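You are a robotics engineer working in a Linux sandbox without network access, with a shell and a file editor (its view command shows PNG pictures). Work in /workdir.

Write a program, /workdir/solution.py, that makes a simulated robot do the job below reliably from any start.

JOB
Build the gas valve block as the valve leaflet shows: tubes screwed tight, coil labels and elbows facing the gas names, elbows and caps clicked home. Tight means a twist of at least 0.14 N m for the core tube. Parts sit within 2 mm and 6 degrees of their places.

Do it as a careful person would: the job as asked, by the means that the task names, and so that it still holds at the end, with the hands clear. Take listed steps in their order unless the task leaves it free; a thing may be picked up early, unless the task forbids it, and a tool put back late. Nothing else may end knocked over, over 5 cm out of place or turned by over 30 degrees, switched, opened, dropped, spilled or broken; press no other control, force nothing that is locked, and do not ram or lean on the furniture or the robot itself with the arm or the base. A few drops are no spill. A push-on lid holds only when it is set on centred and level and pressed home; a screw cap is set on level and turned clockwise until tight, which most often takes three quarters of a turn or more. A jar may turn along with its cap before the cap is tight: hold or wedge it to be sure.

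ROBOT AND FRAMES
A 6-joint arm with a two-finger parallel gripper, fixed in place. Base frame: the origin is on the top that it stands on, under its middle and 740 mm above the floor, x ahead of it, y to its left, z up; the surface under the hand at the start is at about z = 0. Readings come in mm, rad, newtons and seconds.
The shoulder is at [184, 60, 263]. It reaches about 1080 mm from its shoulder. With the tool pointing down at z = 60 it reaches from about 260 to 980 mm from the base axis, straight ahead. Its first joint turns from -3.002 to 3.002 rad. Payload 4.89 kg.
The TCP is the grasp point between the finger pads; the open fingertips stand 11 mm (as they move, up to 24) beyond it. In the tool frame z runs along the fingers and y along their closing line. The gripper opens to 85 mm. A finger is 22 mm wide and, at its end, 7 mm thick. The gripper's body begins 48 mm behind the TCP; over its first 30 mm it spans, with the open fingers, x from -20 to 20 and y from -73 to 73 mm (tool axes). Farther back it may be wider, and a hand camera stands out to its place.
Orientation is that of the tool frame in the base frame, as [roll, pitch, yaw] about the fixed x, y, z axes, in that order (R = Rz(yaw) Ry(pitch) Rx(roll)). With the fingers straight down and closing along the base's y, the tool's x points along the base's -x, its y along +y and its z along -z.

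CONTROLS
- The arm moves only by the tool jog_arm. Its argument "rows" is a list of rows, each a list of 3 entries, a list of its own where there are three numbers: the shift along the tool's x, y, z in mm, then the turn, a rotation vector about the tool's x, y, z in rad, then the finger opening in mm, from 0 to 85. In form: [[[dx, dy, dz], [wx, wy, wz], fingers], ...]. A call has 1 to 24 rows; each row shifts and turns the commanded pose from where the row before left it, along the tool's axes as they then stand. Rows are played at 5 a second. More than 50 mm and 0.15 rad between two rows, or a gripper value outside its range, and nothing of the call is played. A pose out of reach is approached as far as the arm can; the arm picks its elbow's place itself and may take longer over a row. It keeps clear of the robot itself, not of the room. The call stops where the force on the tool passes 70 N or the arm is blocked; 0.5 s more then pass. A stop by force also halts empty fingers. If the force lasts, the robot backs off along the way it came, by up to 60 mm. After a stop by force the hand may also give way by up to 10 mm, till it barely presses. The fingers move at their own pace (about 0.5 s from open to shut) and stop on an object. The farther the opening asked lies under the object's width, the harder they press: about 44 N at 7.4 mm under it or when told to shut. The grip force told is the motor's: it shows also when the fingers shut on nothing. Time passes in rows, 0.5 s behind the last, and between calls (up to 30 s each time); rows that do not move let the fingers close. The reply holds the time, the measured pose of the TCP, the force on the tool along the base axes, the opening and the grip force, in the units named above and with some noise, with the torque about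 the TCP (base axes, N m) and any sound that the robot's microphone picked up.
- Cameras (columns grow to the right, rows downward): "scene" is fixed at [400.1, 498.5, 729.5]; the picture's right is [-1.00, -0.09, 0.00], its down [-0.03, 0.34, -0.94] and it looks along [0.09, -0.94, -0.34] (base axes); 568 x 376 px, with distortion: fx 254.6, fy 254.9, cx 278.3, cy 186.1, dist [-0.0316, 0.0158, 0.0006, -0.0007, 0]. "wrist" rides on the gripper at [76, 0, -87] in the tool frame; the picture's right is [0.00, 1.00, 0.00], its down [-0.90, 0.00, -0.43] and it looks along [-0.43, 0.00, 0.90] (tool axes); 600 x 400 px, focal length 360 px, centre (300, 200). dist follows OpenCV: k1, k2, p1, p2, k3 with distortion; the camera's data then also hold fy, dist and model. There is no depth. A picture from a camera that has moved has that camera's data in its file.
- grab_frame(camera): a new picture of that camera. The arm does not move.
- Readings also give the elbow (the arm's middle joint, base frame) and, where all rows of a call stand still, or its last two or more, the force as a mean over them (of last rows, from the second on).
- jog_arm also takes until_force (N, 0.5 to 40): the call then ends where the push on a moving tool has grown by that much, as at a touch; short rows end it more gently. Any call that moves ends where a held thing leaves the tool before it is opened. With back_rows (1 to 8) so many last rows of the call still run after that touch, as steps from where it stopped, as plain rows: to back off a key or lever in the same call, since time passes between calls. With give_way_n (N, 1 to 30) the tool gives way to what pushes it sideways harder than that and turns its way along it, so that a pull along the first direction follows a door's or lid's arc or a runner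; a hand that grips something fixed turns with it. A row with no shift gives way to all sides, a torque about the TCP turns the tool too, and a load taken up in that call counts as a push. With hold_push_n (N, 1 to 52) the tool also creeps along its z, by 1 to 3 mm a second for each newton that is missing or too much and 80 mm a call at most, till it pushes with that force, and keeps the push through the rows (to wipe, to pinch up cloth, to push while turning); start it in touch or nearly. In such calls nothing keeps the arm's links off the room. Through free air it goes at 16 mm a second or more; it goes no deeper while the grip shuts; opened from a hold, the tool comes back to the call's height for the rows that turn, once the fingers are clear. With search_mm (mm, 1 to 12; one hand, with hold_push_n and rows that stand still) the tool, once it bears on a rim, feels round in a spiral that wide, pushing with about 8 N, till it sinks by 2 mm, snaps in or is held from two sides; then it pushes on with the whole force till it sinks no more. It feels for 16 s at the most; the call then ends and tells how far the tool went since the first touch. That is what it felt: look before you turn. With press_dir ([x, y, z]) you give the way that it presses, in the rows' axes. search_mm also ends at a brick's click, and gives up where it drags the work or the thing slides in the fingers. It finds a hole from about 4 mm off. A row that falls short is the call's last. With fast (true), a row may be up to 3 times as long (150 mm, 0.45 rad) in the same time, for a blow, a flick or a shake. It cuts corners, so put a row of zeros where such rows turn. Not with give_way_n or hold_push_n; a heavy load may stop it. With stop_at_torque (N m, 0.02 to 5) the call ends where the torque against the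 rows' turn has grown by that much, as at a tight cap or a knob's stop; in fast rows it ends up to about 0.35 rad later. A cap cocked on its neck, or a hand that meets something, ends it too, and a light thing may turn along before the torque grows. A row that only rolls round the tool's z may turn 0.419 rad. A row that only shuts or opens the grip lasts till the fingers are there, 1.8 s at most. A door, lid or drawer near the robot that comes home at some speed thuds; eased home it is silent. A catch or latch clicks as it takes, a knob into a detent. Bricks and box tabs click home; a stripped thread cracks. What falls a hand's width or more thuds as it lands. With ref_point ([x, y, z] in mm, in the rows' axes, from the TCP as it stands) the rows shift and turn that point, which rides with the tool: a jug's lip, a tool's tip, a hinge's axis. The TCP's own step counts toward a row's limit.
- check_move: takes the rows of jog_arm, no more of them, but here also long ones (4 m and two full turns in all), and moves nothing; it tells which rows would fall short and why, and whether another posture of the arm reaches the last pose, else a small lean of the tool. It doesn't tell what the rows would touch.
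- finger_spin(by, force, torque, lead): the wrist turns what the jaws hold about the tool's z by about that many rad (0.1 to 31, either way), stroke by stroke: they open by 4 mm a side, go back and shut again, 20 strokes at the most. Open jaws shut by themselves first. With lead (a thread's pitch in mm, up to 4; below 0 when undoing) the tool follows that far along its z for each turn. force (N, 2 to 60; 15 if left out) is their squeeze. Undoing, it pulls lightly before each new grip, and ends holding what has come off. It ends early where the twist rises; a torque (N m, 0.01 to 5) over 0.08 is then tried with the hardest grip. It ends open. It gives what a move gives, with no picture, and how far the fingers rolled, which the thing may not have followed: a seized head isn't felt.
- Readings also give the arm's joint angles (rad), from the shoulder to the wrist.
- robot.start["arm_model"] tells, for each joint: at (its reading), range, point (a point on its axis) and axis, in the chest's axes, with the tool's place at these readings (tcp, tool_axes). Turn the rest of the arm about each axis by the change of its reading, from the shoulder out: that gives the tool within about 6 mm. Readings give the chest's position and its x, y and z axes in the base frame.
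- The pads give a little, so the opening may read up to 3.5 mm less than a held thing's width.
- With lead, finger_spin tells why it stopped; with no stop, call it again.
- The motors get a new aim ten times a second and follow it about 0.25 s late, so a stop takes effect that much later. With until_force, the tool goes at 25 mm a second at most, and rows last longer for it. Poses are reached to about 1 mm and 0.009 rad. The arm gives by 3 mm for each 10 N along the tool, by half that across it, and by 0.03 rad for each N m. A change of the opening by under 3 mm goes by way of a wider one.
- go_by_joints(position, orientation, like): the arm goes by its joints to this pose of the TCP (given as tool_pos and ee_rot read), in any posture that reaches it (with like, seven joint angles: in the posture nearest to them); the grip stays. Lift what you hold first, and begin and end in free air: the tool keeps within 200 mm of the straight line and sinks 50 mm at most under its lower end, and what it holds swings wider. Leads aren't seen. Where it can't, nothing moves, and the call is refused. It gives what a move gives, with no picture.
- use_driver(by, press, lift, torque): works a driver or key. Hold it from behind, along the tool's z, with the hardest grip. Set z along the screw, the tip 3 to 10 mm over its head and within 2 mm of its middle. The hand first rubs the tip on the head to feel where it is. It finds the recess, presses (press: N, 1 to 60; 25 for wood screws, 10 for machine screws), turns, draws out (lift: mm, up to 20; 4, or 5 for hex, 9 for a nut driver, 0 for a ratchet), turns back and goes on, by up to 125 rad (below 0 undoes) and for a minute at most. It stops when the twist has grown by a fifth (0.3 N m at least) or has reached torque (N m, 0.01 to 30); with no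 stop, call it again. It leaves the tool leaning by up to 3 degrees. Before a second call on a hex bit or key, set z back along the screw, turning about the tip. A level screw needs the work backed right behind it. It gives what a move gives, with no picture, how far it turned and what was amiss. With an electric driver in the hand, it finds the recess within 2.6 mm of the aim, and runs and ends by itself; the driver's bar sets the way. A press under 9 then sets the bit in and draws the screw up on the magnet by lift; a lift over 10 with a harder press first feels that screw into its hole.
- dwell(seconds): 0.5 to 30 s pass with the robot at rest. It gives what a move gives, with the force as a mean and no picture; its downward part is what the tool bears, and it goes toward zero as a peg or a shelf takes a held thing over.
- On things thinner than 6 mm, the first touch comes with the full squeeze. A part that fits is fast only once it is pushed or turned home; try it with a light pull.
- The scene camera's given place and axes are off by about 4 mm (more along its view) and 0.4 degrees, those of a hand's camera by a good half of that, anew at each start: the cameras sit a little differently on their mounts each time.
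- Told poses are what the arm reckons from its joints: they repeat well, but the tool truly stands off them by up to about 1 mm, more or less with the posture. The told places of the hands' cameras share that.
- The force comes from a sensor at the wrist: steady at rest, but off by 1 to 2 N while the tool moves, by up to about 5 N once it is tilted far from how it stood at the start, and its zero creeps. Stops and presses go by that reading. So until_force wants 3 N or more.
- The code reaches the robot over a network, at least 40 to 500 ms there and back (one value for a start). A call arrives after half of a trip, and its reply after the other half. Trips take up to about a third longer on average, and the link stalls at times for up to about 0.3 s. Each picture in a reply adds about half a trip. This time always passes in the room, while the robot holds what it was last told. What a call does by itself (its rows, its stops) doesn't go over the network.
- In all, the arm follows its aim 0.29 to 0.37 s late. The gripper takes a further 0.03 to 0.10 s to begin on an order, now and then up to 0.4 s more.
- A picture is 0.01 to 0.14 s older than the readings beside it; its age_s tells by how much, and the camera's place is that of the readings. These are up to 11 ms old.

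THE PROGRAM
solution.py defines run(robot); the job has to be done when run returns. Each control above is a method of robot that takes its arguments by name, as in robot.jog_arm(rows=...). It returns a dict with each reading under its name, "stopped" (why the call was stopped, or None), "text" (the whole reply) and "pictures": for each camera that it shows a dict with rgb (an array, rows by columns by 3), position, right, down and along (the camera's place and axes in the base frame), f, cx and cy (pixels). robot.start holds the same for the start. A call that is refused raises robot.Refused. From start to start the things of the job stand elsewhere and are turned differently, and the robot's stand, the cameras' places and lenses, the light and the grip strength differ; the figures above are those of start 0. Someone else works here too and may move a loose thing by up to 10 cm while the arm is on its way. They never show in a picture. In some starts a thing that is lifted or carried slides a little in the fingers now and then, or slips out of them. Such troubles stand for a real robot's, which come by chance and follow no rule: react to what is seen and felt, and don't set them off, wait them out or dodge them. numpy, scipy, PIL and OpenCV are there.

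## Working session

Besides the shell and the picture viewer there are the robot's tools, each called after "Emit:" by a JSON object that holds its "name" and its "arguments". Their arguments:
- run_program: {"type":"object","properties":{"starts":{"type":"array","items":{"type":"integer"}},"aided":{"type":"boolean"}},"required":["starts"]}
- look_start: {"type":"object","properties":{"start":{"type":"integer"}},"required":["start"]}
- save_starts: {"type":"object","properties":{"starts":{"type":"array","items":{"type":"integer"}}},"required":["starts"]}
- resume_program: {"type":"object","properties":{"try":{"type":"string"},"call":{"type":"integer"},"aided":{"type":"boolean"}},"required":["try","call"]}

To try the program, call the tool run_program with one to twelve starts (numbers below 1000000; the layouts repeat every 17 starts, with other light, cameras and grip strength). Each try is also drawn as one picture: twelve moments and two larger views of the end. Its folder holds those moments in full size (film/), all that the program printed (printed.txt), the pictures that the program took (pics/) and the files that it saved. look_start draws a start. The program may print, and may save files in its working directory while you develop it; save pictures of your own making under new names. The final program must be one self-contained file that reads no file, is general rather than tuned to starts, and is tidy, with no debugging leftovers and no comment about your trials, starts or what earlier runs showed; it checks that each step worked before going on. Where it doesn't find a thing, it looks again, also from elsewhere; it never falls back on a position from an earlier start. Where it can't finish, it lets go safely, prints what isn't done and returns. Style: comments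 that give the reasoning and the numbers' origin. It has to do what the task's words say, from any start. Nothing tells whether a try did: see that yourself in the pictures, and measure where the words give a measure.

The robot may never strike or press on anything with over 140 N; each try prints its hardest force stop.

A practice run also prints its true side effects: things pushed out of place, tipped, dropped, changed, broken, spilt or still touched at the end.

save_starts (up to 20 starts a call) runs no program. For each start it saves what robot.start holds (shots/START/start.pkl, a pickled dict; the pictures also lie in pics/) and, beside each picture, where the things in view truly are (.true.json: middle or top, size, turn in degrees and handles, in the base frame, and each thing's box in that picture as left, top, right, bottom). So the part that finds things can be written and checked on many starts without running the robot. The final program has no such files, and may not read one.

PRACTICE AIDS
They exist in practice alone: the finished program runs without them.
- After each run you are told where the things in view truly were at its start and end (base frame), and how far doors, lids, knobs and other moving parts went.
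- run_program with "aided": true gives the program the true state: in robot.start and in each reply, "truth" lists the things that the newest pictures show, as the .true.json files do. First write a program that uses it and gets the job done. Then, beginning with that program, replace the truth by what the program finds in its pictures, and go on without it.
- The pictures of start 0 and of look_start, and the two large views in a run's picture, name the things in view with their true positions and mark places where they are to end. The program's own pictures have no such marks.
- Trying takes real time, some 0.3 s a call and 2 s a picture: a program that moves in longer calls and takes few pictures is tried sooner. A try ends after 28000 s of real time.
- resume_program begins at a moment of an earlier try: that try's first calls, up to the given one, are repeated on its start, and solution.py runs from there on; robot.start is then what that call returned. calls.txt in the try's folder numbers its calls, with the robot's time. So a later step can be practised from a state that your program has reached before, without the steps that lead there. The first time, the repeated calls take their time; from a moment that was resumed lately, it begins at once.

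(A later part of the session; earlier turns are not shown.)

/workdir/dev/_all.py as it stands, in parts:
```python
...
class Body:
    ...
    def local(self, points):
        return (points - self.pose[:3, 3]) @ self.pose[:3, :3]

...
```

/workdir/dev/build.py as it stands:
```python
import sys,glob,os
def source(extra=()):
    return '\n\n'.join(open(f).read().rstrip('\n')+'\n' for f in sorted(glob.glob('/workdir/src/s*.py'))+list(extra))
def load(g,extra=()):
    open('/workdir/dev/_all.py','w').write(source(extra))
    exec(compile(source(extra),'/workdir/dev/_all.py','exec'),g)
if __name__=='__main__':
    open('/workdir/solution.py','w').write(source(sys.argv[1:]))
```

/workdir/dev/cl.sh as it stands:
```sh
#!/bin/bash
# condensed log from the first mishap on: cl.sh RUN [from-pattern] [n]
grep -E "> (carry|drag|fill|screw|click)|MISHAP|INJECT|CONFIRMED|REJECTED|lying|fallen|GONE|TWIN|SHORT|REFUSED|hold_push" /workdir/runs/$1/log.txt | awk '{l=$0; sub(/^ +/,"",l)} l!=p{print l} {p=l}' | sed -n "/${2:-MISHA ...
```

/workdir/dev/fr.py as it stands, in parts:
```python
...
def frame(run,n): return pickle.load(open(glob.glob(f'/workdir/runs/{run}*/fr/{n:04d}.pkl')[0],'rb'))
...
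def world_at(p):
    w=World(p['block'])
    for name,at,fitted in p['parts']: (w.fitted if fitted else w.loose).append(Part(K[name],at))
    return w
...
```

Emit:
{"name": "run_program", "arguments": {"starts": [177,178,179,180,181,182,183,184], "aided": true}}

```text
start 177: the program ran to its end; ended at 2458 s after 1240 calls; force stops 0; side effects: valve coil0 on the floor; picture: runs/032_start177/film.png
truly, at the start (base frame, mm): valve plunger middle [888.0, -35.0, 20.0], turned -33.0 degrees; valve coil middle [367.0, -346.0, 22.0], turned 39.0 degrees; valve plunger middle [583.0, -336.0, 20.0], turned -92.0 degrees; valve coil middle [309.0, -261.0, 22.0], turned 59.0 degrees; valve plunger middle [718.0, -348.0, 20.0], turned -52.0 degrees; valve coil middle [387.0, -121.0, 17.0], turned -94.0 degrees; core tube middle [908.0, -284.0, 30.0], turned 37.0 degrees; coil cap middle [485.0, -78.0, 6.0], turned -41.0 degrees; green hose elbow middle [646.0, -345.0, 8.0], turned -23.0 degrees; core tube middle [680.0, -123.0, 30.0], turned -60.0 degrees; coil cap middle [320.0, -117.0, 6.0], turned -37.0 degrees; red hose elbow middle [512.0, -108.0, 8.0], turned -140.0 degrees; core tube middle [786.0, -111.0, 30.0], turned -37.0 degrees; coil cap middle [242.0, -249.0, 11.0], turned -180.0 degrees; blue hose elbow middle [508.0, -339.0, 9.0], turned -172.0 degrees
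truly, at the end (base frame, mm): valve coil middle [549.0, -263.0, 72.0], turned 180.0 degrees; valve coil middle [616.0, -263.0, 72.0], turned 180.0 degrees; core tube middle [484.0, -257.0, 67.0], turned 23.0 degrees; coil cap middle [485.0, -78.0, 6.0], turned -41.0 degrees; green hose elbow middle [616.0, -207.0, 46.0], turned -179.0 degrees; core tube middle [616.0, -258.0, 67.0], turned -71.0 degrees; coil cap middle [320.0, -117.0, 6.0], turned -37.0 degrees; red hose elbow middle [550.0, -207.0, 46.0], turned -179.0 degrees; core tube middle [550.0, -258.0, 67.0], turned -55.0 degrees; coil cap middle [243.0, -249.0, 11.0], turned -180.0 degrees; blue hose elbow middle [484.0, -207.0, 46.0], turned -179.0 degrees; gas manifold middle [550.0, -240.0, 22.0], turned 180.0 degrees; coil rack middle [309.0, -267.0, 8.0], turned -180.0 degrees; plunger rack middle [785.0, -240.0, 10.0], turned 180.0 degrees; valve leaflet middle [578.0, -490.0, 133.0], turned -178.0 degrees
INJECT red elbow [ -6.1 -69.   92.6]
red elbow, red station: the part slipped out
red elbow, red station: the part slipped out
INJECT coil [-39.4  39.  112.7]
coil, green station: the part slipped out
INJECT coil [ 97.   44.7 117. ]
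coil, red station: the part slipped out
INJECT coil [ -31.4 -266.1   76.7]
coil, red station: the part slipped out
coil, red station: the part slipped out
coil, blue station: no such part is in reach
coil, blue station: no such part is in reach
coil, blue station: no such part is in reach
Stopped: the coil of the blue station could not be fitted.
Not done: coil (blue), cap (green), cap (red), cap (blue)
calls 1240 cpu 801 MB 715

start 178: the program ran to its end; ended at 1461 s after 649 calls; force stops 0; side effects: none; picture: runs/032_start178/film.png
truly, at the start (base frame, mm): valve plunger middle [671.0, -423.0, 20.0], turned 163.0 degrees; valve coil middle [250.0, -155.0, 17.0], turned 170.0 degrees; valve plunger middle [494.0, -411.0, 20.0], turned 50.0 degrees; valve coil middle [454.0, -169.0, 17.0], turned -87.0 degrees; valve plunger middle [518.0, -116.0, 20.0], turned -64.0 degrees; valve coil middle [202.0, -281.0, 22.0], turned -33.0 degrees; core tube middle [876.0, -385.0, 30.0], turned 42.0 degrees; coil cap middle [350.0, -181.0, 6.0], turned 147.0 degrees; green hose elbow middle [885.0, -436.0, 8.0], turned 75.0 degrees; core tube middle [696.0, -161.0, 30.0], turned 34.0 degrees; coil cap middle [122.0, -290.0, 6.0], turned 23.0 degrees; red hose elbow middle [753.0, -425.0, 8.0], turned -99.0 degrees; core tube middle [850.0, -223.0, 30.0], turned 34.0 degrees; coil cap middle [424.0, -391.0, 6.0], turned 66.0 degrees; blue hose elbow middle [619.0, -401.0, 9.0], turned 73.0 degrees; valve leaflet middle [509.0, -545.0, 133.0], turned -180.0 degrees
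truly, at the end (base frame, mm): valve coil middle [434.0, -312.0, 72.0], turned 179.0 degrees; valve coil middle [565.0, -313.0, 72.0], turned 179.0 degrees; valve coil middle [500.0, -313.0, 72.0], turned -177.0 degrees; core tube middle [499.0, -307.0, 67.0], turned 30.0 degrees; coil cap middle [565.0, -307.0, 96.0], turned 150.0 degrees; green hose elbow middle [566.0, -257.0, 46.0], turned 180.0 degrees; core tube middle [433.0, -306.0, 67.0], turned -54.0 degrees; coil cap middle [433.0, -306.0, 96.0], turned 56.0 degrees; red hose elbow middle [500.0, -257.0, 46.0], turned -180.0 degrees; core tube middle [565.0, -307.0, 67.0], turned 15.0 degrees; coil cap middle [499.0, -307.0, 96.0], turned 81.0 degrees; blue hose elbow middle [434.0, -256.0, 46.0], turned 180.0 degrees; gas manifold middle [500.0, -289.0, 22.0], turned 180.0 degrees; coil rack middle [265.0, -290.0, 8.0], turned -180.0 degrees; plunger rack middle [735.0, -290.0, 10.0], turned -180.0 degrees; valve leaflet middle [509.0, -545.0, 133.0], turned -180.0 degrees
INJECT core tube [-173.2  -91.6  104.2]
core tube, green station: the part slipped out
INJECT core tube [-66.   21.2  82.5]
core tube, green station: the part slipped out
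INJECT coil [  0.5  20.5 112.9]
coil, red station: the part slipped out
INJECT coil [105.7   3.4 119.8]
coil, blue station: the part slipped out
coil, blue station: the part lies otherwise than it seemed
The valve block is built.
calls 649 cpu 271 MB 362

start 179: the program ran to its end; ended at 916 s after 448 calls; force stops 0; side effects: none; picture: runs/032_start179/film.png
truly, at the start (base frame, mm): valve plunger middle [690.0, -101.0, 20.0], turned 75.0 degrees; valve coil middle [214.0, -307.0, 22.0], turned 71.0 degrees; valve plunger middle [524.0, -205.0, 20.0], turned 159.0 degrees; valve coil middle [280.0, -413.0, 17.0], turned -79.0 degrees; valve plunger middle [782.0, -154.0, 20.0], turned 75.0 degrees; valve coil middle [430.0, -392.0, 17.0], turned -170.0 degrees; core tube middle [789.0, -407.0, 30.0], turned 55.0 degrees; coil cap middle [489.0, -400.0, 6.0], turned -16.0 degrees; green hose elbow middle [689.0, -172.0, 8.0], turned 22.0 degrees; core tube middle [601.0, -198.0, 30.0], turned 70.0 degrees; coil cap middle [363.0, -166.0, 6.0], turned -90.0 degrees; red hose elbow middle [844.0, -266.0, 8.0], turned -158.0 degrees; core tube middle [873.0, -326.0, 30.0], turned -172.0 degrees; coil cap middle [577.0, -146.0, 6.0], turned -139.0 degrees; blue hose elbow middle [894.0, -268.0, 9.0], turned -87.0 degrees; valve leaflet middle [441.0, -556.0, 133.0], turned 179.0 degrees
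truly, at the end (base frame, mm): valve coil middle [433.0, -312.0, 72.0], turned 180.0 degrees; valve coil middle [500.0, -312.0, 72.0], turned -180.0 degrees; valve coil middle [566.0, -312.0, 72.0], turned 180.0 degrees; core tube middle [499.0, -307.0, 67.0], turned 45.0 degrees; coil cap middle [433.0, -307.0, 96.0], turned -15.0 degrees; green hose elbow middle [566.0, -257.0, 46.0], turned 180.0 degrees; core tube middle [565.0, -307.0, 67.0], turned 70.0 degrees; coil cap middle [499.0, -307.0, 96.0], turned -85.0 degrees; red hose elbow middle [500.0, -256.0, 46.0], turned 179.0 degrees; core tube middle [433.0, -307.0, 67.0], turned 173.0 degrees; coil cap middle [565.0, -307.0, 96.0], turned -153.0 degrees; blue hose elbow middle [434.0, -256.0, 46.0], turned 179.0 degrees; gas manifold middle [499.0, -289.0, 22.0], turned 180.0 degrees; coil rack middle [258.0, -295.0, 8.0], turned 179.0 degrees; plunger rack middle [735.0, -290.0, 10.0], turned -180.0 degrees; valve leaflet middle [441.0, -556.0, 133.0], turned 179.0 degrees
The valve block is built.
calls 448 cpu 59 MB 333

start 180: the program ran to its end; ended at 1643 s after 1123 calls; force stops 0; side effects: none; picture: runs/032_start180/film.png
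truly, at the start (base frame, mm): valve plunger middle [492.0, 805.0, 20.0], turned 68.0 degrees; valve coil middle [294.0, 268.0, 22.0], turned -48.0 degrees; valve coil middle [158.0, 421.0, 17.0], turned 112.0 degrees; valve coil middle [400.0, 449.0, 17.0], turned 99.0 degrees; core tube middle [439.0, 795.0, 30.0], turned -136.0 degrees; coil cap middle [185.0, 283.0, 6.0], turned 46.0 degrees; green hose elbow middle [385.0, 661.0, 8.0], turned -169.0 degrees; core tube middle [396.0, 549.0, 30.0], turned -67.0 degrees; coil cap middle [366.0, 314.0, 11.0], turned -161.0 degrees; red hose elbow middle [173.0, 624.0, 8.0], turned 38.0 degrees; core tube middle [434.0, 894.0, 30.0], turned 24.0 degrees; coil cap middle [152.0, 499.0, 6.0], turned -178.0 degrees; blue hose elbow middle [154.0, 582.0, 9.0], turned -69.0 degrees; red guide post middle [386.0, 62.0, 43.0], turned -90.0 degrees; coil rack middle [295.0, 306.0, 8.0], turned -90.0 degrees; valve leaflet middle [542.0, 542.0, 133.0], turned -89.0 degrees
truly, at the end (base frame, mm): valve plunger middle [480.0, 832.0, 6.0], turned 23.0 degrees; valve coil middle [294.0, 268.0, 22.0], turned -48.0 degrees; valve plunger middle [315.0, 624.0, 49.0], turned 147.0 degrees; valve coil middle [159.0, 422.0, 17.0], turned 113.0 degrees; valve plunger middle [38.0, 545.0, 6.0], turned 160.0 degrees; valve coil middle [400.0, 449.0, 17.0], turned 99.0 degrees; core tube middle [439.0, 795.0, 30.0], turned -136.0 degrees; coil cap middle [185.0, 283.0, 6.0], turned 46.0 degrees; green hose elbow middle [385.0, 661.0, 8.0], turned -169.0 degrees; core tube middle [396.0, 549.0, 30.0], turned -67.0 degrees; coil cap middle [366.0, 314.0, 11.0], turned -161.0 degrees; red hose elbow middle [173.0, 624.0, 8.0],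 turned 38.0 degrees; core tube middle [434.0, 894.0, 30.0], turned 24.0 degrees; coil cap middle [152.0, 499.0, 6.0], turned -178.0 degrees; blue hose elbow middle [154.0, 582.0, 9.0], turned -69.0 degrees; gas manifold middle [290.0, 550.0, 22.0], turned -90.0 degrees
INJECT plunger [-64.9  20.4  58.7]
plunger, green station: the part slipped out
plunger, green station: the part does not go in
plunger, green station: the part does not go in
INJECT plunger [-253.8  218.1   65.4]
plunger, green station: the part slipped out
INJECT plunger [-143.3 -258.9   24.9]
plunger, green station: the part slipped out
plunger, green station: the part does not go in
INJECT plunger [-101.9 -268.1   60.9]
plunger, green station: the part slipped out
INJECT plunger [-113.6 -263.5   53.6]
plunger, green station: the part slipped out
plunger, green station: the arm touched something
plunger, green station: the arm touched something
plunger, green station: the part does not go in
plunger, green station: the part does not go in
plunger, green station: the part does not go in
plunger, green station: the part does not go in
Stopped: the plunger of the green station could not be fitted.
Not done: plunger (green), plunger (red), plunger (blue), core tube (green), core tube (red), core tube (blue), green elbow (green), red elbow (red), blue elbow (blue), coil (green), coil (red), coil (blue), cap (green), cap (red), cap (blue)
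calls 1123 cpu 127 MB 461

start 181: the program ran to its end; ended at 928 s after 671 calls; force stops 0; side effects: none; picture: runs/032_start181/film.png
truly, at the start (base frame, mm): valve plunger middle [134.0, 906.0, 20.0], turned -42.0 degrees; valve coil middle [59.0, 477.0, 17.0], turned 166.0 degrees; valve plunger middle [23.0, 813.0, 20.0], turned 64.0 degrees; valve coil middle [109.0, 630.0, 17.0], turned 109.0 degrees; valve plunger middle [123.0, 977.0, 20.0], turned 65.0 degrees; valve coil middle [119.0, 306.0, 17.0], turned -110.0 degrees; core tube middle [142.0, 846.0, 30.0], turned 50.0 degrees; coil cap middle [122.0, 511.0, 6.0], turned 92.0 degrees; green hose elbow middle [57.0, 738.0, 8.0], turned -32.0 degrees; core tube middle [117.0, 565.0, 30.0], turned -159.0 degrees; coil cap middle [365.0, 602.0, 6.0], turned -165.0 degrees; core tube middle [347.0, 776.0, 30.0], turned -47.0 degrees; coil cap middle [274.0, 237.0, 6.0], turned -90.0 degrees; coil rack middle [293.0, 406.0, 8.0], turned -93.0 degrees; blue heel post middle [228.0, 162.0, 27.0], turned -90.0 degrees; red guide post middle [336.0, 162.0, 43.0], turned -90.0 degrees
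truly, at the end (base frame, mm): valve plunger middle [258.0, 716.0, 47.0], turned -60.0 degrees; valve coil middle [59.0, 477.0, 17.0], turned 166.0 degrees; valve plunger middle [258.0, 650.0, 47.0], turned 161.0 degrees; valve coil middle [109.0, 630.0, 17.0], turned 109.0 degrees; valve plunger middle [256.0, 582.0, 48.0], turned 169.0 degrees; valve coil middle [119.0, 306.0, 17.0], turned -110.0 degrees; core tube middle [142.0, 846.0, 30.0], turned 50.0 degrees; coil cap middle [122.0, 511.0, 6.0], turned 92.0 degrees; green hose elbow middle [57.0, 738.0, 8.0], turned -32.0 degrees; core tube middle [117.0, 565.0, 30.0], turned -159.0 degrees; coil cap middle [365.0, 602.0, 6.0], turned -165.0 degrees; red hose elbow middle [449.0, 897.0, 8.0], turned -59.0 degrees; core tube middle [347.0, 776.0, 30.0], turned -47.0 degrees; coil cap middle [274.0, 237.0, 6.0], turned -90.0 degrees; gas manifold middle [240.0, 650.0, 22.0], turned -90.0 degrees; coil rack middle [293.0, 406.0, 8.0], turned -93.0 degrees
INJECT plunger [-162.4 -214.7   64.9]
plunger, red station: the part slipped out
INJECT plunger [-266.6 -118.7  103.5]
plunger, red station: the part slipped out
plunger, red station: the part is not where it was
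plunger, red station: the part is not where it was
INJECT plunger [-29.9  -1.4  58. ]
plunger, red station: the part slipped out
plunger, blue station: the part lies otherwise than it seemed
plunger, blue station: the part lies otherwise than it seemed
plunger, blue station: the part does not stand where it was put
plunger, blue station: it does not sit right
plunger, blue station: it does not sit right
plunger, blue station: it does not sit right
plunger, blue station: it does not sit right
Stopped: a part cannot be made to sit right.
Not done: plunger (blue), core tube (green), core tube (red), core tube (blue), green elbow (green), red elbow (red), blue elbow (blue), coil (green), coil (red), coil (blue), cap (green), cap (red), cap (blue)
calls 671 cpu 59 MB 333

start 182: the program ran to its end; ended at 1516 s after 636 calls; force stops 0; side effects: none; picture: runs/032_start182/film.png
truly, at the start (base frame, mm): valve plunger middle [348.0, 720.0, 20.0], turned -59.0 degrees; valve coil middle [40.0, 563.0, 17.0], turned 170.0 degrees; valve plunger middle [361.0, 930.0, 20.0], turned -98.0 degrees; valve coil middle [43.0, 487.0, 17.0], turned 57.0 degrees; valve plunger middle [53.0, 622.0, 20.0], turned 76.0 degrees; valve coil middle [128.0, 212.0, 17.0], turned 177.0 degrees; core tube middle [127.0, 623.0, 30.0], turned 103.0 degrees; coil cap middle [351.0, 462.0, 6.0], turned -89.0 degrees; green hose elbow middle [67.0, 849.0, 8.0], turned -71.0 degrees; core tube middle [209.0, 931.0, 30.0], turned -5.0 degrees; coil cap middle [299.0, 232.0, 6.0], turned 61.0 degrees; red hose elbow middle [104.0, 782.0, 8.0], turned -47.0 degrees; core tube middle [95.0, 736.0, 30.0], turned -131.0 degrees; coil cap middle [102.0, 380.0, 6.0],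 turned 52.0 degrees; blue hose elbow middle [361.0, 527.0, 9.0], turned 52.0 degrees
truly, at the end (base frame, mm): valve coil middle [264.0, 666.0, 72.0], turned -89.0 degrees; valve coil middle [263.0, 599.0, 72.0], turned -90.0 degrees; valve coil middle [263.0, 533.0, 72.0], turned -90.0 degrees; core tube middle [258.0, 666.0, 67.0], turned 96.0 degrees; coil cap middle [257.0, 534.0, 96.0], turned -72.0 degrees; green hose elbow middle [207.0, 665.0, 46.0], turned -89.0 degrees; core tube middle [257.0, 534.0, 67.0], turned -20.0 degrees; coil cap middle [258.0, 600.0, 96.0], turned 106.0 degrees; red hose elbow middle [207.0, 600.0, 46.0], turned -90.0 degrees; core tube middle [258.0, 600.0, 67.0], turned -144.0 degrees; coil cap middle [258.0, 666.0, 96.0], turned 54.0 degrees; blue hose elbow middle [207.0, 533.0, 46.0], turned -89.0 degrees; gas manifold middle [240.0, 600.0, 22.0], turned -90.0 degrees; coil rack middle [240.0, 365.0, 8.0], turned -90.0 degrees; plunger rack middle [240.0, 835.0, 10.0], turned -90.0 degrees; valve leaflet middle [492.0, 649.0, 133.0], turned -92.0 degrees
INJECT blue elbow [ 64.6 -22.1  80.4]
blue elbow, blue station: the part slipped out
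coil, blue station: the part does not stand where it was put
coil, blue station: it does not sit right
INJECT cap [135.7 115.8  88.8]
cap, green station: the part slipped out
cap, blue station: the part is not between the fingers
The valve block is built.
calls 636 cpu 97 MB 333

start 183: the program ran to its end; ended at 1389 s after 724 calls; force stops 0; side effects: none; picture: runs/032_start183/film.png
truly, at the start (base frame, mm): valve plunger middle [897.0, -238.0, 20.0], turned -66.0 degrees; valve coil middle [225.0, -333.0, 22.0], turned 112.0 degrees; valve plunger middle [617.0, -173.0, 20.0], turned -36.0 degrees; valve coil middle [356.0, -390.0, 17.0], turned 154.0 degrees; valve plunger middle [654.0, -173.0, 20.0], turned 157.0 degrees; valve coil middle [485.0, -188.0, 17.0], turned 56.0 degrees; core tube middle [751.0, -188.0, 30.0], turned 80.0 degrees; coil cap middle [346.0, -168.0, 6.0], turned -138.0 degrees; green hose elbow middle [816.0, -143.0, 8.0], turned -156.0 degrees; core tube middle [864.0, -349.0, 30.0], turned 178.0 degrees; coil cap middle [574.0, -164.0, 6.0], turned 164.0 degrees; red hose elbow middle [659.0, -106.0, 8.0], turned -146.0 degrees; core tube middle [455.0, -408.0, 30.0], turned -138.0 degrees; coil cap middle [288.0, -284.0, 11.0], turned 57.0 degrees; blue hose elbow middle [836.0, -421.0, 9.0], turned 95.0 degrees
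truly, at the end (base frame, mm): valve coil middle [434.0, -313.0, 72.0], turned -180.0 degrees; valve coil middle [500.0, -313.0, 72.0], turned -180.0 degrees; valve coil middle [565.0, -312.0, 72.0], turned 180.0 degrees; core tube middle [500.0, -307.0, 67.0], turned 64.0 degrees; coil cap middle [500.0, -307.0, 96.0], turned -136.0 degrees; green hose elbow middle [565.0, -256.0, 46.0], turned -179.0 degrees; core tube middle [434.0, -307.0, 67.0], turned 166.0 degrees; coil cap middle [566.0, -307.0, 96.0], turned 148.0 degrees; red hose elbow middle [500.0, -257.0, 46.0], turned 180.0 degrees; core tube middle [566.0, -307.0, 67.0], turned -117.0 degrees; coil cap middle [434.0, -307.0, 96.0], turned 67.0 degrees; blue hose elbow middle [433.0, -257.0, 46.0], turned -180.0 degrees; gas manifold middle [500.0, -289.0, 22.0], turned -180.0 degrees; coil rack middle [260.0, -273.0, 8.0], turned 176.0 degrees; valve leaflet middle [500.0, -540.0, 133.0], turned 180.0 degrees; plunger rack middle [744.0, -294.0, 10.0], turned 179.0 degrees
INJECT plunger [-107.3  -79.3   65. ]
plunger, green station: the part slipped out
green elbow, green station: the part slipped out
INJECT red elbow [-22.2 -32.  167. ]
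red elbow, red station: the part slipped out
INJECT red elbow [-108.4 -165.7   54.3]
red elbow, red station: the part slipped out
red elbow, red station: the part slipped out
The valve block is built.
calls 724 cpu 92 MB 333

start 184: the program ran to its end; ended at 1476 s after 781 calls; force stops 0; side effects: valve tube0 was dropped, not set down; picture: runs/032_start184/film.png
truly, at the start (base frame, mm): valve plunger middle [-13.0, 697.0, 20.0], turned 141.0 degrees; valve coil middle [101.0, 342.0, 17.0], turned 163.0 degrees; valve plunger middle [370.0, 559.0, 20.0], turned -39.0 degrees; valve coil middle [366.0, 674.0, 17.0], turned 12.0 degrees; valve plunger middle [72.0, 739.0, 20.0], turned 134.0 degrees; valve coil middle [303.0, 284.0, 22.0], turned -10.0 degrees; core tube middle [111.0, 950.0, 30.0], turned 72.0 degrees; coil cap middle [48.0, 438.0, 6.0], turned 8.0 degrees; green hose elbow middle [296.0, 736.0, 16.0], turned 177.0 degrees; core tube middle [316.0, 982.0, 30.0], turned 92.0 degrees; coil cap middle [131.0, 521.0, 6.0], turned -109.0 degrees; red hose elbow middle [315.0, 633.0, 8.0], turned 0.0 degrees; core tube middle [129.0, 661.0, 30.0], turned 100.0 degrees; coil cap middle [349.0, 506.0, 6.0], turned -134.0 degrees; blue hose elbow middle [325.0, 583.0, 9.0], turned -163.0 degrees; gas manifold middle [240.0, 600.0, 22.0], turned -90.0 degrees
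truly, at the end (base frame, mm): valve coil middle [262.0, 533.0, 72.0], turned -91.0 degrees; valve coil middle [264.0, 665.0, 72.0], turned -91.0 degrees; valve coil middle [262.0, 599.0, 72.0], turned -90.0 degrees; core tube middle [257.0, 533.0, 67.0], turned 38.0 degrees; coil cap middle [258.0, 665.0, 96.0], turned -3.0 degrees; green hose elbow middle [207.0, 665.0, 46.0], turned -91.0 degrees; core tube middle [257.0, 599.0, 67.0], turned 93.0 degrees; coil cap middle [257.0, 599.0, 96.0], turned -124.0 degrees; red hose elbow middle [207.0, 599.0, 46.0], turned -91.0 degrees; core tube middle [258.0, 665.0, 67.0], turned 90.0 degrees; coil cap middle [257.0, 533.0, 96.0], turned -120.0 degrees; blue hose elbow middle [206.0, 533.0, 46.0], turned -90.0 degrees; gas manifold middle [239.0, 599.0, 22.0], turned -90.0 degrees; coil rack middle [240.0, 365.0, 8.0], turned -90.0 degrees; plunger rack middle [240.0, 835.0, 10.0], turned -90.0 degrees; valve leaflet middle [509.0, 615.0, 133.0], turned -92.0 degrees
INJECT plunger [-40.9  52.   62.1]
plunger, green station: the part slipped out
INJECT plunger [-65.4  19.8  57.5]
plunger, green station: the part slipped out
INJECT core tube [-313.9 -129.1  128.3]
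core tube, red station: the part slipped out
INJECT core tube [-198.1  -67.3  171. ]
core tube, red station: the part slipped out
INJECT core tube [-126.8  -18.5  168.6]
core tube, red station: the part slipped out
coil, blue station: the part lies otherwise than it seemed
The valve block is built.
calls 781 cpu 114 MB 358
```

```bash
cd /workdir/dev; ./cl.sh 032_start180 "carry" 90 200
```

```text
> carry <plunger [-199.6 -111.     0. ] t0> <move c3.7 w12 o28 lean 0/0> <target [-66.  20.  27.]> True
INJECT plunger [-64.9  20.4  58.7] 7/7
! MISHAP the part slipped out
lying plunger 7 cpu 1:
fallen plunger 7 cpu 16: <plunger [ 65.9 -21.4  44.5] t7> e0.49 c0.64 [err [ -42.6 -139.    14.3] tilt 7/46]
REJECTED
lying plunger 22 cpu 2:
fallen plunger 22 cpu 18: <plunger [-93.2  30.6  49. ] t90> e0.47 c0.99 [err [-180.9 -181.    28.9] tilt 90/0]
REJECTED
lying plunger 31 cpu 3: <plunger [ 510.  -386.6    0. ] t0> e0.57 c0.98 [err [-591.3 -765.4    0. ] tilt 0/0]
CONFIRMED <plunger [ 510.  -386.6    0. ] t0> e0.57 c0.98 [err [-591.3 -765.4    0. ] tilt 0/0]
> carry <plunger [-150.1 -180.7    0. ] t0> <move c3.2 w12 o28 lean 0/0> <target [-66.  20.  27.]> True
! MISHAP the part does not go in
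> carry <plunger [-148.4 -180.7   -0.2] t0> <move c3.2 w12 o28 lean 0/0> <target [-66.  20.  27.]> True
#279 t399 jog 3 {'hold_push_n': 10, 'search_mm': 3, 'press_dir': [0.029995500202495657, -0.0015919362764248313, 0.9995487660472067]} -> [-62.   16.5  86.1] F[-0.7  0.2  1.2] w11.6 stopped in row 3: it
#286 t424 jog 3 {'hold_push_n': 10, 'search_mm': 3, 'press_dir': [0.28403516672720874, 0.0034446786570093285, 0.9588076753192979]} -> [-54.6   9.5  85.3] F[ 4.3 -3.9  9.3] w11.6  
! MISHAP the part does not go in
recheck <plunger [-151.2 -177.7   -1.8] t25> moved 5.7 e0.34 c0.60 [err [-1.5 -6.2 10.4] tilt 25/90] GONE
lying plunger 7 cpu 0: <plunger [-146.1 -180.2    6. ] t90> e0.74 c0.82 [err [-201.1   91.8  -43.1] tilt 90/38]
CONFIRMED <plunger [-146.2 -180.5    6. ] t90> e0.74 c0.78 [err [-0.1 -0.2 -0.1] tilt 90/90]
> carry <plunger [-255.5  203.     0. ] t0> <move c6.8 w12 o28 lean 30/30> <target [-66.  20.  27.]> True
! MISHAP the part does not go in
INJECT plunger [-253.8  218.1   65.4] 12/12
! MISHAP the part slipped out
lying plunger 7 cpu 0: <plunger [-263.8  199.7    6. ] t90> e0.78 c0.88 [err [-0.2 -0.2 -0.1] tilt 90/90]
CONFIRMED <plunger [-264.   199.6    6. ] t90> e0.81 c0.88 [err [-0.2 -0.1 -0.1] tilt 90/90]
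> carry <plunger [-146.2 -180.5    6. ] t90> <move c7.6 w12 o28 lean 0/0> <target [   1.  -271.     5.9]> False
> carry <plunger [  41.5 -259.5    6. ] t90> <move c13.6 w12 o28 lean 60/30> <target [-140. -260.    0.]> False
INJECT plunger [-143.3 -258.9   24.9] 14/15
! MISHAP the part slipped out
lying plunger 7 cpu 0: <plunger [-132.3 -259.7    6. ] t90> e0.73 c0.80 [err [-289.    39.1  -43.1] tilt 90/45]
CONFIRMED <plunger [-132.4 -259.7    6. ] t90> e0.75 c0.81 [err [-0.2 -1.8 -0.1] tilt 90/90]
> carry <plunger [-132.4 -259.7    6. ] t90> <move c14.5 w12 o28 lean 30/60> <target [  20. -260.    0.]> False
> carry <plunger [  19.8 -259.5    0. ] t0> <move c3.2 w12 o28 lean 0/0> <target [-66.  20.  27.]> True
#507 t742 jog 3 {'hold_push_n': 10, 'search_mm': 3, 'press_dir': [0.7858070762631435, 0.0034588799203836285, 0.6184620239307073]} -> [-46.1   4.3  75.1] F[-0.9  0.4 -1. ] w12.0 stopped in row 3: it sa
! MISHAP the part does not go in
recheck <plunger [  17.5 -257.1    4.5] t24> moved 6.5 e0.31 c0.65 [err [-289.6  -97.   -25.3] tilt 24/67] GONE
lying plunger 7 cpu 0: <plunger [  11.3 -256.1    6. ] t90> e0.74 c0.86 [err [-288.1 -104.1  -42.1] tilt 90/67]
CONFIRMED <plunger [  11.3 -255.8    6. ] t90> e0.75 c0.78 [err [ 0.1 -2.1 -0.1] tilt 90/90]
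> carry <plunger [  11.3 -255.8    6. ] t90> <move c14.6 w12 o28 lean 30/60> <target [-120. -260.    0.]> False
> carry <plunger [-117.7 -260.     0.1] t1> <move c3.2 w12 o28 lean 1/0> <target [-66.  20.  27.]> True
! MISHAP the arm touched something
INJECT plunger [-101.9 -268.1   60.9] 14/14
! MISHAP the part slipped out
lying plunger 7 cpu 0: <plunger [-110.1 -262.6    6. ] t90> e0.74 c0.80 [err [-295.7   17.6  -42.1] tilt 90/67]
CONFIRMED <plunger [-110.  -262.6    6. ] t90> e0.74 c0.77 [err [ 0.2 -1.4 -0.1] tilt 90/90]
> carry <plunger [-110.  -262.6    6. ] t90> <move c14.5 w12 o28 lean 30/60> <target [  40. -260.    0.]> False
INJECT plunger [-113.6 -263.5   53.6] 2/15
! MISHAP the part slipped out
lying plunger 7 cpu 0: <plunger [-107.3 -264.6    6. ] t90> e0.72 c0.80 [err [-298.6   15.2  -42.1] tilt 90/67]
CONFIRMED <plunger [-107.  -264.4    6. ] t90> e0.74 c0.78 [err [ 0.  -1.9 -0.1] tilt 90/90]
> carry <plunger [-107.  -264.4    6. ] t90> <move c14.7 w12 o28 lean 30/60> <target [  80. -260.    0.]> False
> carry <plunger [  81.2 -260.5    0. ] t0> <move c3.2 w12 o28 lean 0/0> <target [-66.  20.  27.]> True
#729 t1070 jog 3 {'hold_push_n': 10, 'search_mm': 3, 'press_dir': [0.9069558534961109, 0.00017158476694439928, 0.42122565255194167]} -> [-44.   -3.4  79.9] F[-0.7  0.2 -0.6] w11.6 stopped in row 3: th
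! MISHAP the arm touched something
recheck <plunger [ 112.3 -272.5   -3.3] t71> moved 18.9 e0.57 c0.73 [err [-293.1 -168.1  -44.8] tilt 71/78] GONE
lying plunger 7 cpu 0: <plunger [  78.1 -258.4    6. ] t90> e0.73 c0.76 [err [-295.  -169.2  -42.1] tilt 90/78]
CONFIRMED <plunger [  78.  -258.4    6. ] t90> e0.72 c0.77 [err [-0.  -2.1 -0.1] tilt 90/90]
> carry <plunger [  78.  -258.4    6. ] t90> <move c14.6 w12 o28 lean 30/60> <target [-120. -260.    0.]> False
> carry <plunger [-118.5 -260.2    0. ] t0> <move c3.2 w12 o28 lean 0/0> <target [-66.  20.  27.]> True
#811 t1195 jog 3 {'hold_push_n': 10, 'search_mm': 3, 'press_dir': [0.896586216723875, 0.0002624680243397126, 0.44286915346556355]} -> [-52.3   0.2  88.4] F[-2.8  0.6 -1.2] w12.0 stopped in row 3: the 
! MISHAP the arm touched something
recheck <plunger [-101.5 -272.5    4.9] t63> moved 5.4 e0.15 c0.19 [err [-5.5 -3.4 -6.2] tilt 63/0] GONE
lying plunger 7 cpu 0: <plunger [-119.1 -258.4    0. ] t0> e0.70 c0.35 [err [-285.6   45.9  -28. ] tilt 0/74]
CONFIRMED <plunger [-119.1 -258.3    0. ] t0> e0.77 c0.37 [err [-0.6 -1.1  0. ] tilt 0/0]
> carry <plunger [-119.1 -258.3    0. ] t0> <move c2.3 w12 o28 lean 10/10> <target [  20. -260.    0.]> False
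> carry <plunger [  21.5 -257.7    0. ] t0> <move c3.2 w12 o28 lean 0/0> <target [-66.  20.  27.]> True
! MISHAP the part does not go in
> carry <plunger [  22.7 -258.1    0.2] t0> <move c3.2 w12 o28 lean 0/0> <target [-66.  20.  27.]> True
! MISHAP the part does not go in
recheck <plunger [  21.2 -252.9    1.2] t22> moved 7.6 e0.26 c0.56 [err [-2.6 -8.  13.8] tilt 22/90] GONE
lying plunger 7 cpu 0: <plunger [  25.4 -257.7    6. ] t90> e0.76 c0.81 [err [-279.   -79.4  -42.1] tilt 90/65]
CONFIRMED <plunger [  25.6 -257.7    6. ] t90> e0.74 c0.75 [err [ 0.2 -0.6 -0.1] tilt 90/90]
> carry <plunger [  25.6 -257.7    6. ] t90> <move c14.9 w12 o28 lean 60/30> <target [-66.  20.  27.]> True
! MISHAP the part does not go in
> carry <plunger [  25.8 -257.8    6. ] t90> <move c14.0 w12 o28 lean 60/30> <target [-66.  20.  27.]> True
#1074 t1576 jog 3 {'hold_push_n': 10, 'search_mm': 3, 'press_dir': [0.566292014239837, -0.0013126719874558546, 0.8242036347289673]} -> [-38.1   3.2  84.7] F[ 1.6 -0.9  7.9] w12.0  
! MISHAP the part does not go in
recheck <plunger [  23.4 -256.4    6.1] t91> moved 14.2 e0.74 c0.79 [err [ 0.2 -0.1 -0.4] tilt 91/90] GONE
lying plunger 7 cpu 0: <plunger [  23.2 -256.4    6. ] t90> e0.72 c0.78 [err [-276.7  -78.9  -43.1] tilt 90/53]
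CONFIRMED <plunger [  23.5 -256.3    6. ] t90> e0.72 c0.74 [err [ 0.3 -0.1 -0.1] tilt 90/90]
! MISHAP the plunger of the green station could not be fitted
```

```bash
cd /workdir/dev; ./cl.sh 032_start181 "MISHAP" 70 200
```

```text
! MISHAP the part slipped out
lying plunger 7 cpu 0: <plunger [-180.6 -197.1    5.9] t90> e0.69 c0.71 [err [ 1.9 -0.9 -0.1] tilt 90/90]
CONFIRMED <plunger [-180.4 -197.3    5.9] t90> e0.73 c0.74 [err [ 1.3 -0.8 -0.1] tilt 90/90]
> carry <plunger [-326.2 -114.9   -0.1] t0> <move c4.5 w12 o28 lean 15/15> <target [-0. 20. 27.]> True
INJECT plunger [-266.6 -118.7  103.5] 3/12
! MISHAP the part slipped out
lying plunger 7 cpu 0: <plunger [-266.4 -126.9    5.9] t90> e0.67 c0.74 [err [ 1.1 -2.  -0.1] tilt 90/90]
CONFIRMED <plunger [-267.  -126.9    5.9] t90> e0.66 c0.78 [err [ 1.1 -0.8 -0.1] tilt 90/90]
> carry <plunger [-179.6 -197.     5.9] t90> <move c7.0 w12 o28 lean 0/0> <target [  41.  -271.     5.9]> False
recheck <plunger [-179.7 -197.8    5.9] t90> moved 0.8 e0.02 c0.00 [err [-75.2 -74.4  -0.1] tilt 90/90] GONE
! MISHAP the part is not where it was
lying plunger 7 cpu 0: <plunger [-280.5 -223.     5.9] t90> e0.72 c0.78 [err [ 1.4 -0.3 -0.1] tilt 90/90]
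CONFIRMED <plunger [-280.7 -223.1    5.9] t90> e0.69 c0.74 [err [ 1.9 -0.9 -0.1] tilt 90/90]
> carry <plunger [-266.8 -126.2    5.9] t90> <move c10.6 w12 o28 lean 15/15> <target [  41.  -271.     5.9]> False
> carry <plunger [  57.4 -281.5    5.9] t90> <move c7.0 w12 o28 lean 0/0> <target [ 300.  -281.9    5.9]> False
recheck <plunger [  58.2 -281.2    5.9] t90> moved 0.8 e0.35 c0.54 [err [ 1.2  2.3 -0. ] tilt 90/90] GONE
! MISHAP the part is not where it was
lying plunger 7 cpu 0: <plunger [  61.9 -281.3    5.9] t90> e0.65 c0.71 [err [ 1.1 -2.7 -0.1] tilt 90/90]
CONFIRMED <plunger [  61.6 -281.2    5.9] t90> e0.73 c0.73 [err [ 1.2 -1.5 -0.1] tilt 90/90]
> carry <plunger [  61.6 -281.2    5.9] t90> <move c7.1 w12 o28 lean 0/0> <target [ 300.  -281.9    5.9]> False
> carry <plunger [-280.8 -223.2    5.9] t90> <move c9.3 w40 o56 lean 15/0> <target [  41.  -271.     5.9]> False
> carry <plunger [  77.9 -272.7    5.9] t90> <move c13.8 w12 o28 lean 60/30> <target [-200. -260.    0.]> False
> carry <plunger [-199.8 -259.2   -0.1] t0> <move c3.2 w12 o28 lean 0/0> <target [ 0. 20. 27.]> True
INJECT plunger [-29.9  -1.4  58. ] 8/9
! MISHAP the part slipped out
lying plunger 7 cpu 1: <plunger [-29.4 -51.3   7.9] t0> e0.74 c0.67 [err [ 1.1 -1.5 -1. ] tilt 0/0]
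CONFIRMED <plunger [-29.  -51.5   7.9] t0> e0.65 c0.54 [err [ 1.  -1.9 -1. ] tilt 0/0]
> carry <plunger [-29.  -51.5   7.9] t0> <move c5.8 w12 o28 lean 0/0> <target [ 0. 20. 27.]> True
#408 t552 jog 3 {'hold_push_n': 10, 'search_mm': 3, 'press_dir': [0.0019999986666669333, 0.001592649731182057, 0.9999967317307429]} -> [-0.  12.2 70.5] F[0.4 0.3 1.6] w12.0 stopped in row 3: it sank a
> fill plunger blue
> carry <plunger [ 298.8 -281.9    6. ] t90> <move c7.0 w12 o28 lean 0/0> <target [  41.  -271.     5.9]> False
> carry <plunger [  60.7 -281.7    6. ] t90> <move c6.9 w12 o28 lean 0/0> <target [ 300.  -281.9    5.9]> False
> carry <plunger [ 300.5 -281.9    6. ] t90> <move c6.9 w12 o28 lean 0/0> <target [  41.  -271.     5.9]> False
> carry <plunger [  59.9 -281.9    6. ] t90> <move c6.9 w12 o28 lean 0/0> <target [ 300.  -281.9    5.9]> False
> carry <plunger [ 300.5 -282.1    6. ] t90> <move c7.0 w12 o28 lean 0/0> <target [  41.  -271.     5.9]> False
> carry <plunger [  70.8 -280.3    6. ] t90> <move c6.9 w12 o28 lean 0/0> <target [ 300.  -281.9    5.9]> False
> carry <plunger [ 310.1 -279.2    5.9] t90> <move c14.4 w12 o28 lean 60/30> <target [66. 20. 27.]> True
recheck <plunger [ 311.7 -278.9    5.9] t90> moved 1.7 e0.55 c0.56 [err [ 2.3 -2.7 -0. ] tilt 90/90] TWIN <plunger [ 291.3 -244.3    5.9] t90>[err [ 2.6 -2.8 -0. ] tilt 90/90]
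! MISHAP the part lies otherwise than it seemed
> carry <plunger [ 292.5 -244.3    3.3] t89> <move c9.1 w40 o56 lean 1/0> <target [  41.  -271.     5.9]> False
recheck <plunger [ 292.5 -244.7    3.3] t89> moved 0.4 e0.70 c0.56 [err [ 1.7 -2.5 -2.3] tilt 89/90] TWIN <plunger [ 310.3 -280.8    4. ] t91>[err [ 1.2 -2.2 -2.3] tilt 91/90]
! MISHAP the part lies otherwise than it seemed
> carry <plunger [ 311.7 -279.5    4. ] t91> <move c9.1 w40 o56 lean 1/0> <target [  41.  -271.     5.9]> False
> carry <plunger [  70.5 -278.2    5.9] t90> <move c7.2 w12 o28 lean 0/0> <target [ 300.  -281.9    5.9]> False
recheck <plunger [ 310.4 -280.     5.9] t90> moved 1.3 e0.35 c0.51 [err [-1.7  3.1 -0. ] tilt 90/90] GONE
! MISHAP the part does not stand where it was put
lying plunger 7 cpu 0: <plunger [ 314.6 -277.1    5.9] t90> e0.62 c0.73 [err [ 1.9 -2.5 -0.1] tilt 90/90]
CONFIRMED <plunger [ 313.8 -277.2    5.9] t90> e0.72 c0.68 [err [ 1.4 -0.9 -0.1] tilt 90/90]
> carry <plunger [ 313.8 -277.2    5.9] t90> <move c14.9 w12 o28 lean 60/30> <target [66. 20. 27.]> True
#636 t892 jog 3 {'hold_push_n': 10, 'search_mm': 3, 'press_dir': [0.5012130046737978, -0.0031088024775606515, 0.865318357191744]} -> [81.3  4.5 70.8] F[0.5 0.3 7.7] w11.6  
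> fill plunger blue
! MISHAP a part cannot be made to sit right
```

```bash
cd /workdir/dev; ./cl.sh 032_start177 "INJECT coil .* -266" 24 200
```

```text
INJECT coil [ -31.4 -266.1   76.7] 21/25
! MISHAP the part slipped out
lying coil 7 cpu 1:
fallen coil 7 cpu 27:
lying coil 19 cpu 6:
fallen coil 19 cpu 38:
lying coil 25 cpu 7:
fallen coil 25 cpu 35:
lying coil 37 cpu 6:
fallen coil 37 cpu 37:
> carry <coil [142.2 150.4  18. ] t90> <move c6.7 w32 o48 lean 30/60> <target [ -40.  -257.4    0. ]> False
> carry <coil [ -40.5 -263.5    0. ] t0> <move c2.9 w32 o48 lean 0/0> <target [-0. 20. 55.]> True
! MISHAP the part slipped out
lying coil 7 cpu 4: <coil [ -43.2 -241.9   -0.1] t0> e0.75 c0.64 [err [1.3 0.3 0. ] tilt 0/0 yaw -0]
CONFIRMED <coil [ -42.8 -241.8   -0.1] t0> e0.78 c0.78 [err [1.  0.1 0. ] tilt 0/0 yaw -1]
fallen coil 10 cpu 29:
lying coil 22 cpu 7:
fallen coil 22 cpu 40:
lying coil 28 cpu 7:
fallen coil 28 cpu 34:
lying coil 40 cpu 6:
fallen coil 40 cpu 34:
> carry <coil [ -43.  -241.8   -0.1] t0> <move c2.6 w32 o48 lean 0/0> <target [ 0. 20. 55.]> True
> fill coil blue
```

```bash
cd /workdir/dev; export OMP_NUM_THREADS=1; cat vw.py; grep -nE "grab|rate plunger|CONFIRMED|INJECT|> (look_at_seats|recover|hunt|confirm|survey|blind)" ../runs/032_start180/log.txt | sed -n '19,75p' | cut -c1-130 | awk '{$1="";print}' | tr '\n' ';' | cut -c1-2500; echo; grep -n -A22 "#636" ../runs/032_start181/log.txt | cut -c1-170; grep -B16 "#636" ../runs/032_start181/log.txt | cut -c1-170
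```

```text
# vw.py run:n[:x,y,z] ... -> crops round a block-frame point
from fr import *
ims=[]
for a in sys.argv[1:]:
    run,n,*r=a.split(':'); p=frame(run,int(n)); l=look_of(p); im=p['rgb'][...,::-1]
    if r:
        h=int(r[1]) if len(r)>1 else 100
        c=l.project(apply(p['block'],[float(v) for v in r[0].split(',')])).astype(int); c=np.clip(c,0,[599,399])
        im=cv2.copyMakeBorder(im,h,h,h,h,0)[c[1]:c[1]+2*h,c[0]:c[0]+2*h]; im=cv2.resize(im,(400,400),interpolation=cv2.INTER_CUBIC)
    im=im.copy(); cv2.putText(im,f'{run[-3:]}:{n}',(4,16),0,.55,(255,255,0),1); ims.append(im)
cols=3 if ims[0].shape[1]==400 else 2
while len(ims)%cols and len(ims)>cols: ims.append(ims[0]*0)
cv2.imwrite('/workdir/v/a.png',np.vstack([np.hstack(ims[i:i+cols]) for i in range(0,len(ims),cols)]))
 #70 grab wrist; > hunt [12]; #74 grab wrist; INJECT plunger [-64.9 20.4 58.7] 7/7; > recover; #85 grab wrist; #89 grab wrist; #93 grab wrist; #97 grab wrist; #101 grab wrist; > look_at_seats margin=0.1; #105 grab wrist; #109 grab wrist; > hunt [7] surveyed=False; > confirm <plunger [ 65.9 -21.4 44.5] t7>; #113 grab wrist; #117 grab wrist; #121 grab wrist; > survey; #125 grab wrist; #129 grab wrist; #133 grab wrist; #137 grab wrist; #141 grab wrist; #145 grab wrist; #149 grab wrist; #153 grab wrist; #157 grab wrist; #161 grab wrist; #165 grab wrist; #169 grab wrist; > confirm <plunger [-93.2 30.6 49. ] t90>; #173 grab wrist; #177 grab wrist; #181 grab wrist; > blind_spots [25]; #185 grab wrist; #189 grab wrist; #193 grab wrist; #197 grab wrist; #201 grab wrist; #205 grab wrist; > confirm <plunger [ 510. -386.6 0. ] t0>; #209 grab wrist; CONFIRMED <plunger [ 510. -386.6 0. ] t0> e0.57 c0.98 [err [-591.3 -765.4 0. ] tilt 0/0]; #213 grab wrist; #221 grab wrist; #225 grab wrist; #229 grab wrist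; > recover; #243 grab wrist; #247 grab wrist; #251 grab wrist; #255 grab wrist; #259 grab wrist; > look_at_seats margin=0.1; > hunt [5] surveyed=False;

867:        #636 t892 jog 3 {'hold_push_n': 10, 'search_mm': 3, 'press_dir': [0.5012130046737978, -0.0031088024775606515, 0.865318357191744]} -> [81.3  4.5 70.8] F[0.5 0.
868-      > let_go
869-        #637 t893 jog 2  -> [81.4  4.5 70.9] F[-0.9  1.8  1.9] w19.6  
870-        #638 t896 jog 3 {'until_force': 15} -> [103.9 -16.7 118.8] F[-0.9  2.3  0.9] w19.6  
871-        = <plunger [68.8 15.8 24.7] t1> [err [ -4.7  -3.5 -32.3] tilt 1/1]
872-      #639 grab wrist
873-      > sight_seated <plunger [66. 20. 27.] t0> [1]
874-        = True 
875-  > inspect
876-    > front_view
877-      #641 t900 jog 10  -> [-24.2 -55.9 175.4] F[-0.2  1.7  0.8] w19.6  
878-      #642 t901 jog 3  -> [-25.1 -52.4 178.2] F[-0.3  1.9  0.9] w85.2  
879-      #643 grab wrist
880-      #645 t903 jog 7  -> [ 24.7 -53.1 177.9] F[-0.6  1.6  0.3] w85.2  
881-      #646 t905 jog 3  -> [ 24.8 -53.1 178.8] F[-0.6  1.5  0.6] w85.2  
882-      #647 grab wrist
883-      = [2] 
884-    > sight_block [2]
885-    > sight_seated <plunger [-66.  20.  27.] t0> [2]
886-      = True 
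887-    > sight_seated <plunger [ 0. 20. 27.] t0> [2]
888-      = True 
889-    > sight_seated <plunger [66. 20. 27.] t0> [2]
          #625 t856 jog 3  -> [ 266.2 -192.4   52.9] F[-1.  -3.6 -1.2] w27.6  
          = [ 292.  -236.9   23. ] 
        #626 t859 jog 3 {'until_force': 6.0} -> [ 291.6 -237.    23.1] F[-1.8 -3.8 -0.7] w27.6  
        #627 t860 jog 2  -> [ 291.6 -236.9   23.2] F[-1.2 -3.7 -0.4] w12.0  
        = [ 292.  -236.9   23. ] 
      #628 t862 jog 7  -> [ 291.8 -237.3   78.4] F[-1.6 -3.9 -2.3] w12.0  
      > insert [ 629.2 -171.7   26.9] 16
        #630 t867 jog 18  -> [ 77.9   6.3 105.6] F[-0.7  2.7  2.1] w12.0  
        #631 t868 jog 3  -> [ 78.6   8.5 103.5] F[-0.7  2.2  1.1] w12.0  
        #632 grab wrist
        > sight_held look <plunger [ 649.3 -229.5   48.3] t150> False
          = <plunger [66.7 20.7 57.4] t0> [err [-0.1 -0.8  0.5] tilt 0/1]
        > sight_block [1] [1]
        #633 t870 jog 3 {'until_force': 6.0} -> [78.   8.6 93.8] F[-1.7  1.9  1.4] w12.0  
        #634 t871 jog 3  -> [77.1  8.3 95. ] F[-1.4  1.9  1.2] w12.0  
        #635 t874 jog 9 {'until_force': 6.0} -> [77.3  7.9 80.8] F[-0.6  1.4  2. ] w12.0 stopped in row 9: FORCE 
        #636 t892 jog 3 {'hold_push_n': 10, 'search_mm': 3, 'press_dir': [0.5012130046737978, -0.0031088024775606515, 0.865318357191744]} -> [81.3  4.5 70.8] F[0.5 0.3 7.
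```

```bash
cd /workdir/dev; export OMP_NUM_THREADS=1; python vw.py 032_start180:85:-66,20,45:60 032_start180:105:-66,20,45:60 032_start180:109:-66,20,45:60 032_start180:205:510,-386,10:100 032_start181:643:66,20,45:60 032_start181:647:66,20,45:60; python - <<'E'
from fr import *
for r,n in (('032_start180',105),('032_start181',647),('032_start181',639)):
    p=frame(r,n); w=world_at(p)
    for x in p['truth']:
        if 'plunger' in x['name'] and 'rack' not in x['name']: print(r,n,w.block.local(np.array(x['centre'])).round(1),x['tilt'])
E
```

```text
032_start180 105 [-255.8  204.1   20. ] 0
032_start180 105 [-74.6  19.2  50. ] 46
032_start181 647 [-67.3  19.8  46.9] 0
032_start181 647 [-1.3 19.8 46.9] 0
032_start181 647 [66.7 17.8 47.9] 11
032_start181 639 [-67.3  19.8  46.9] 0
032_start181 639 [-1.3 19.8 46.9] 0
032_start181 639 [66.7 17.8 47.9] 11
```

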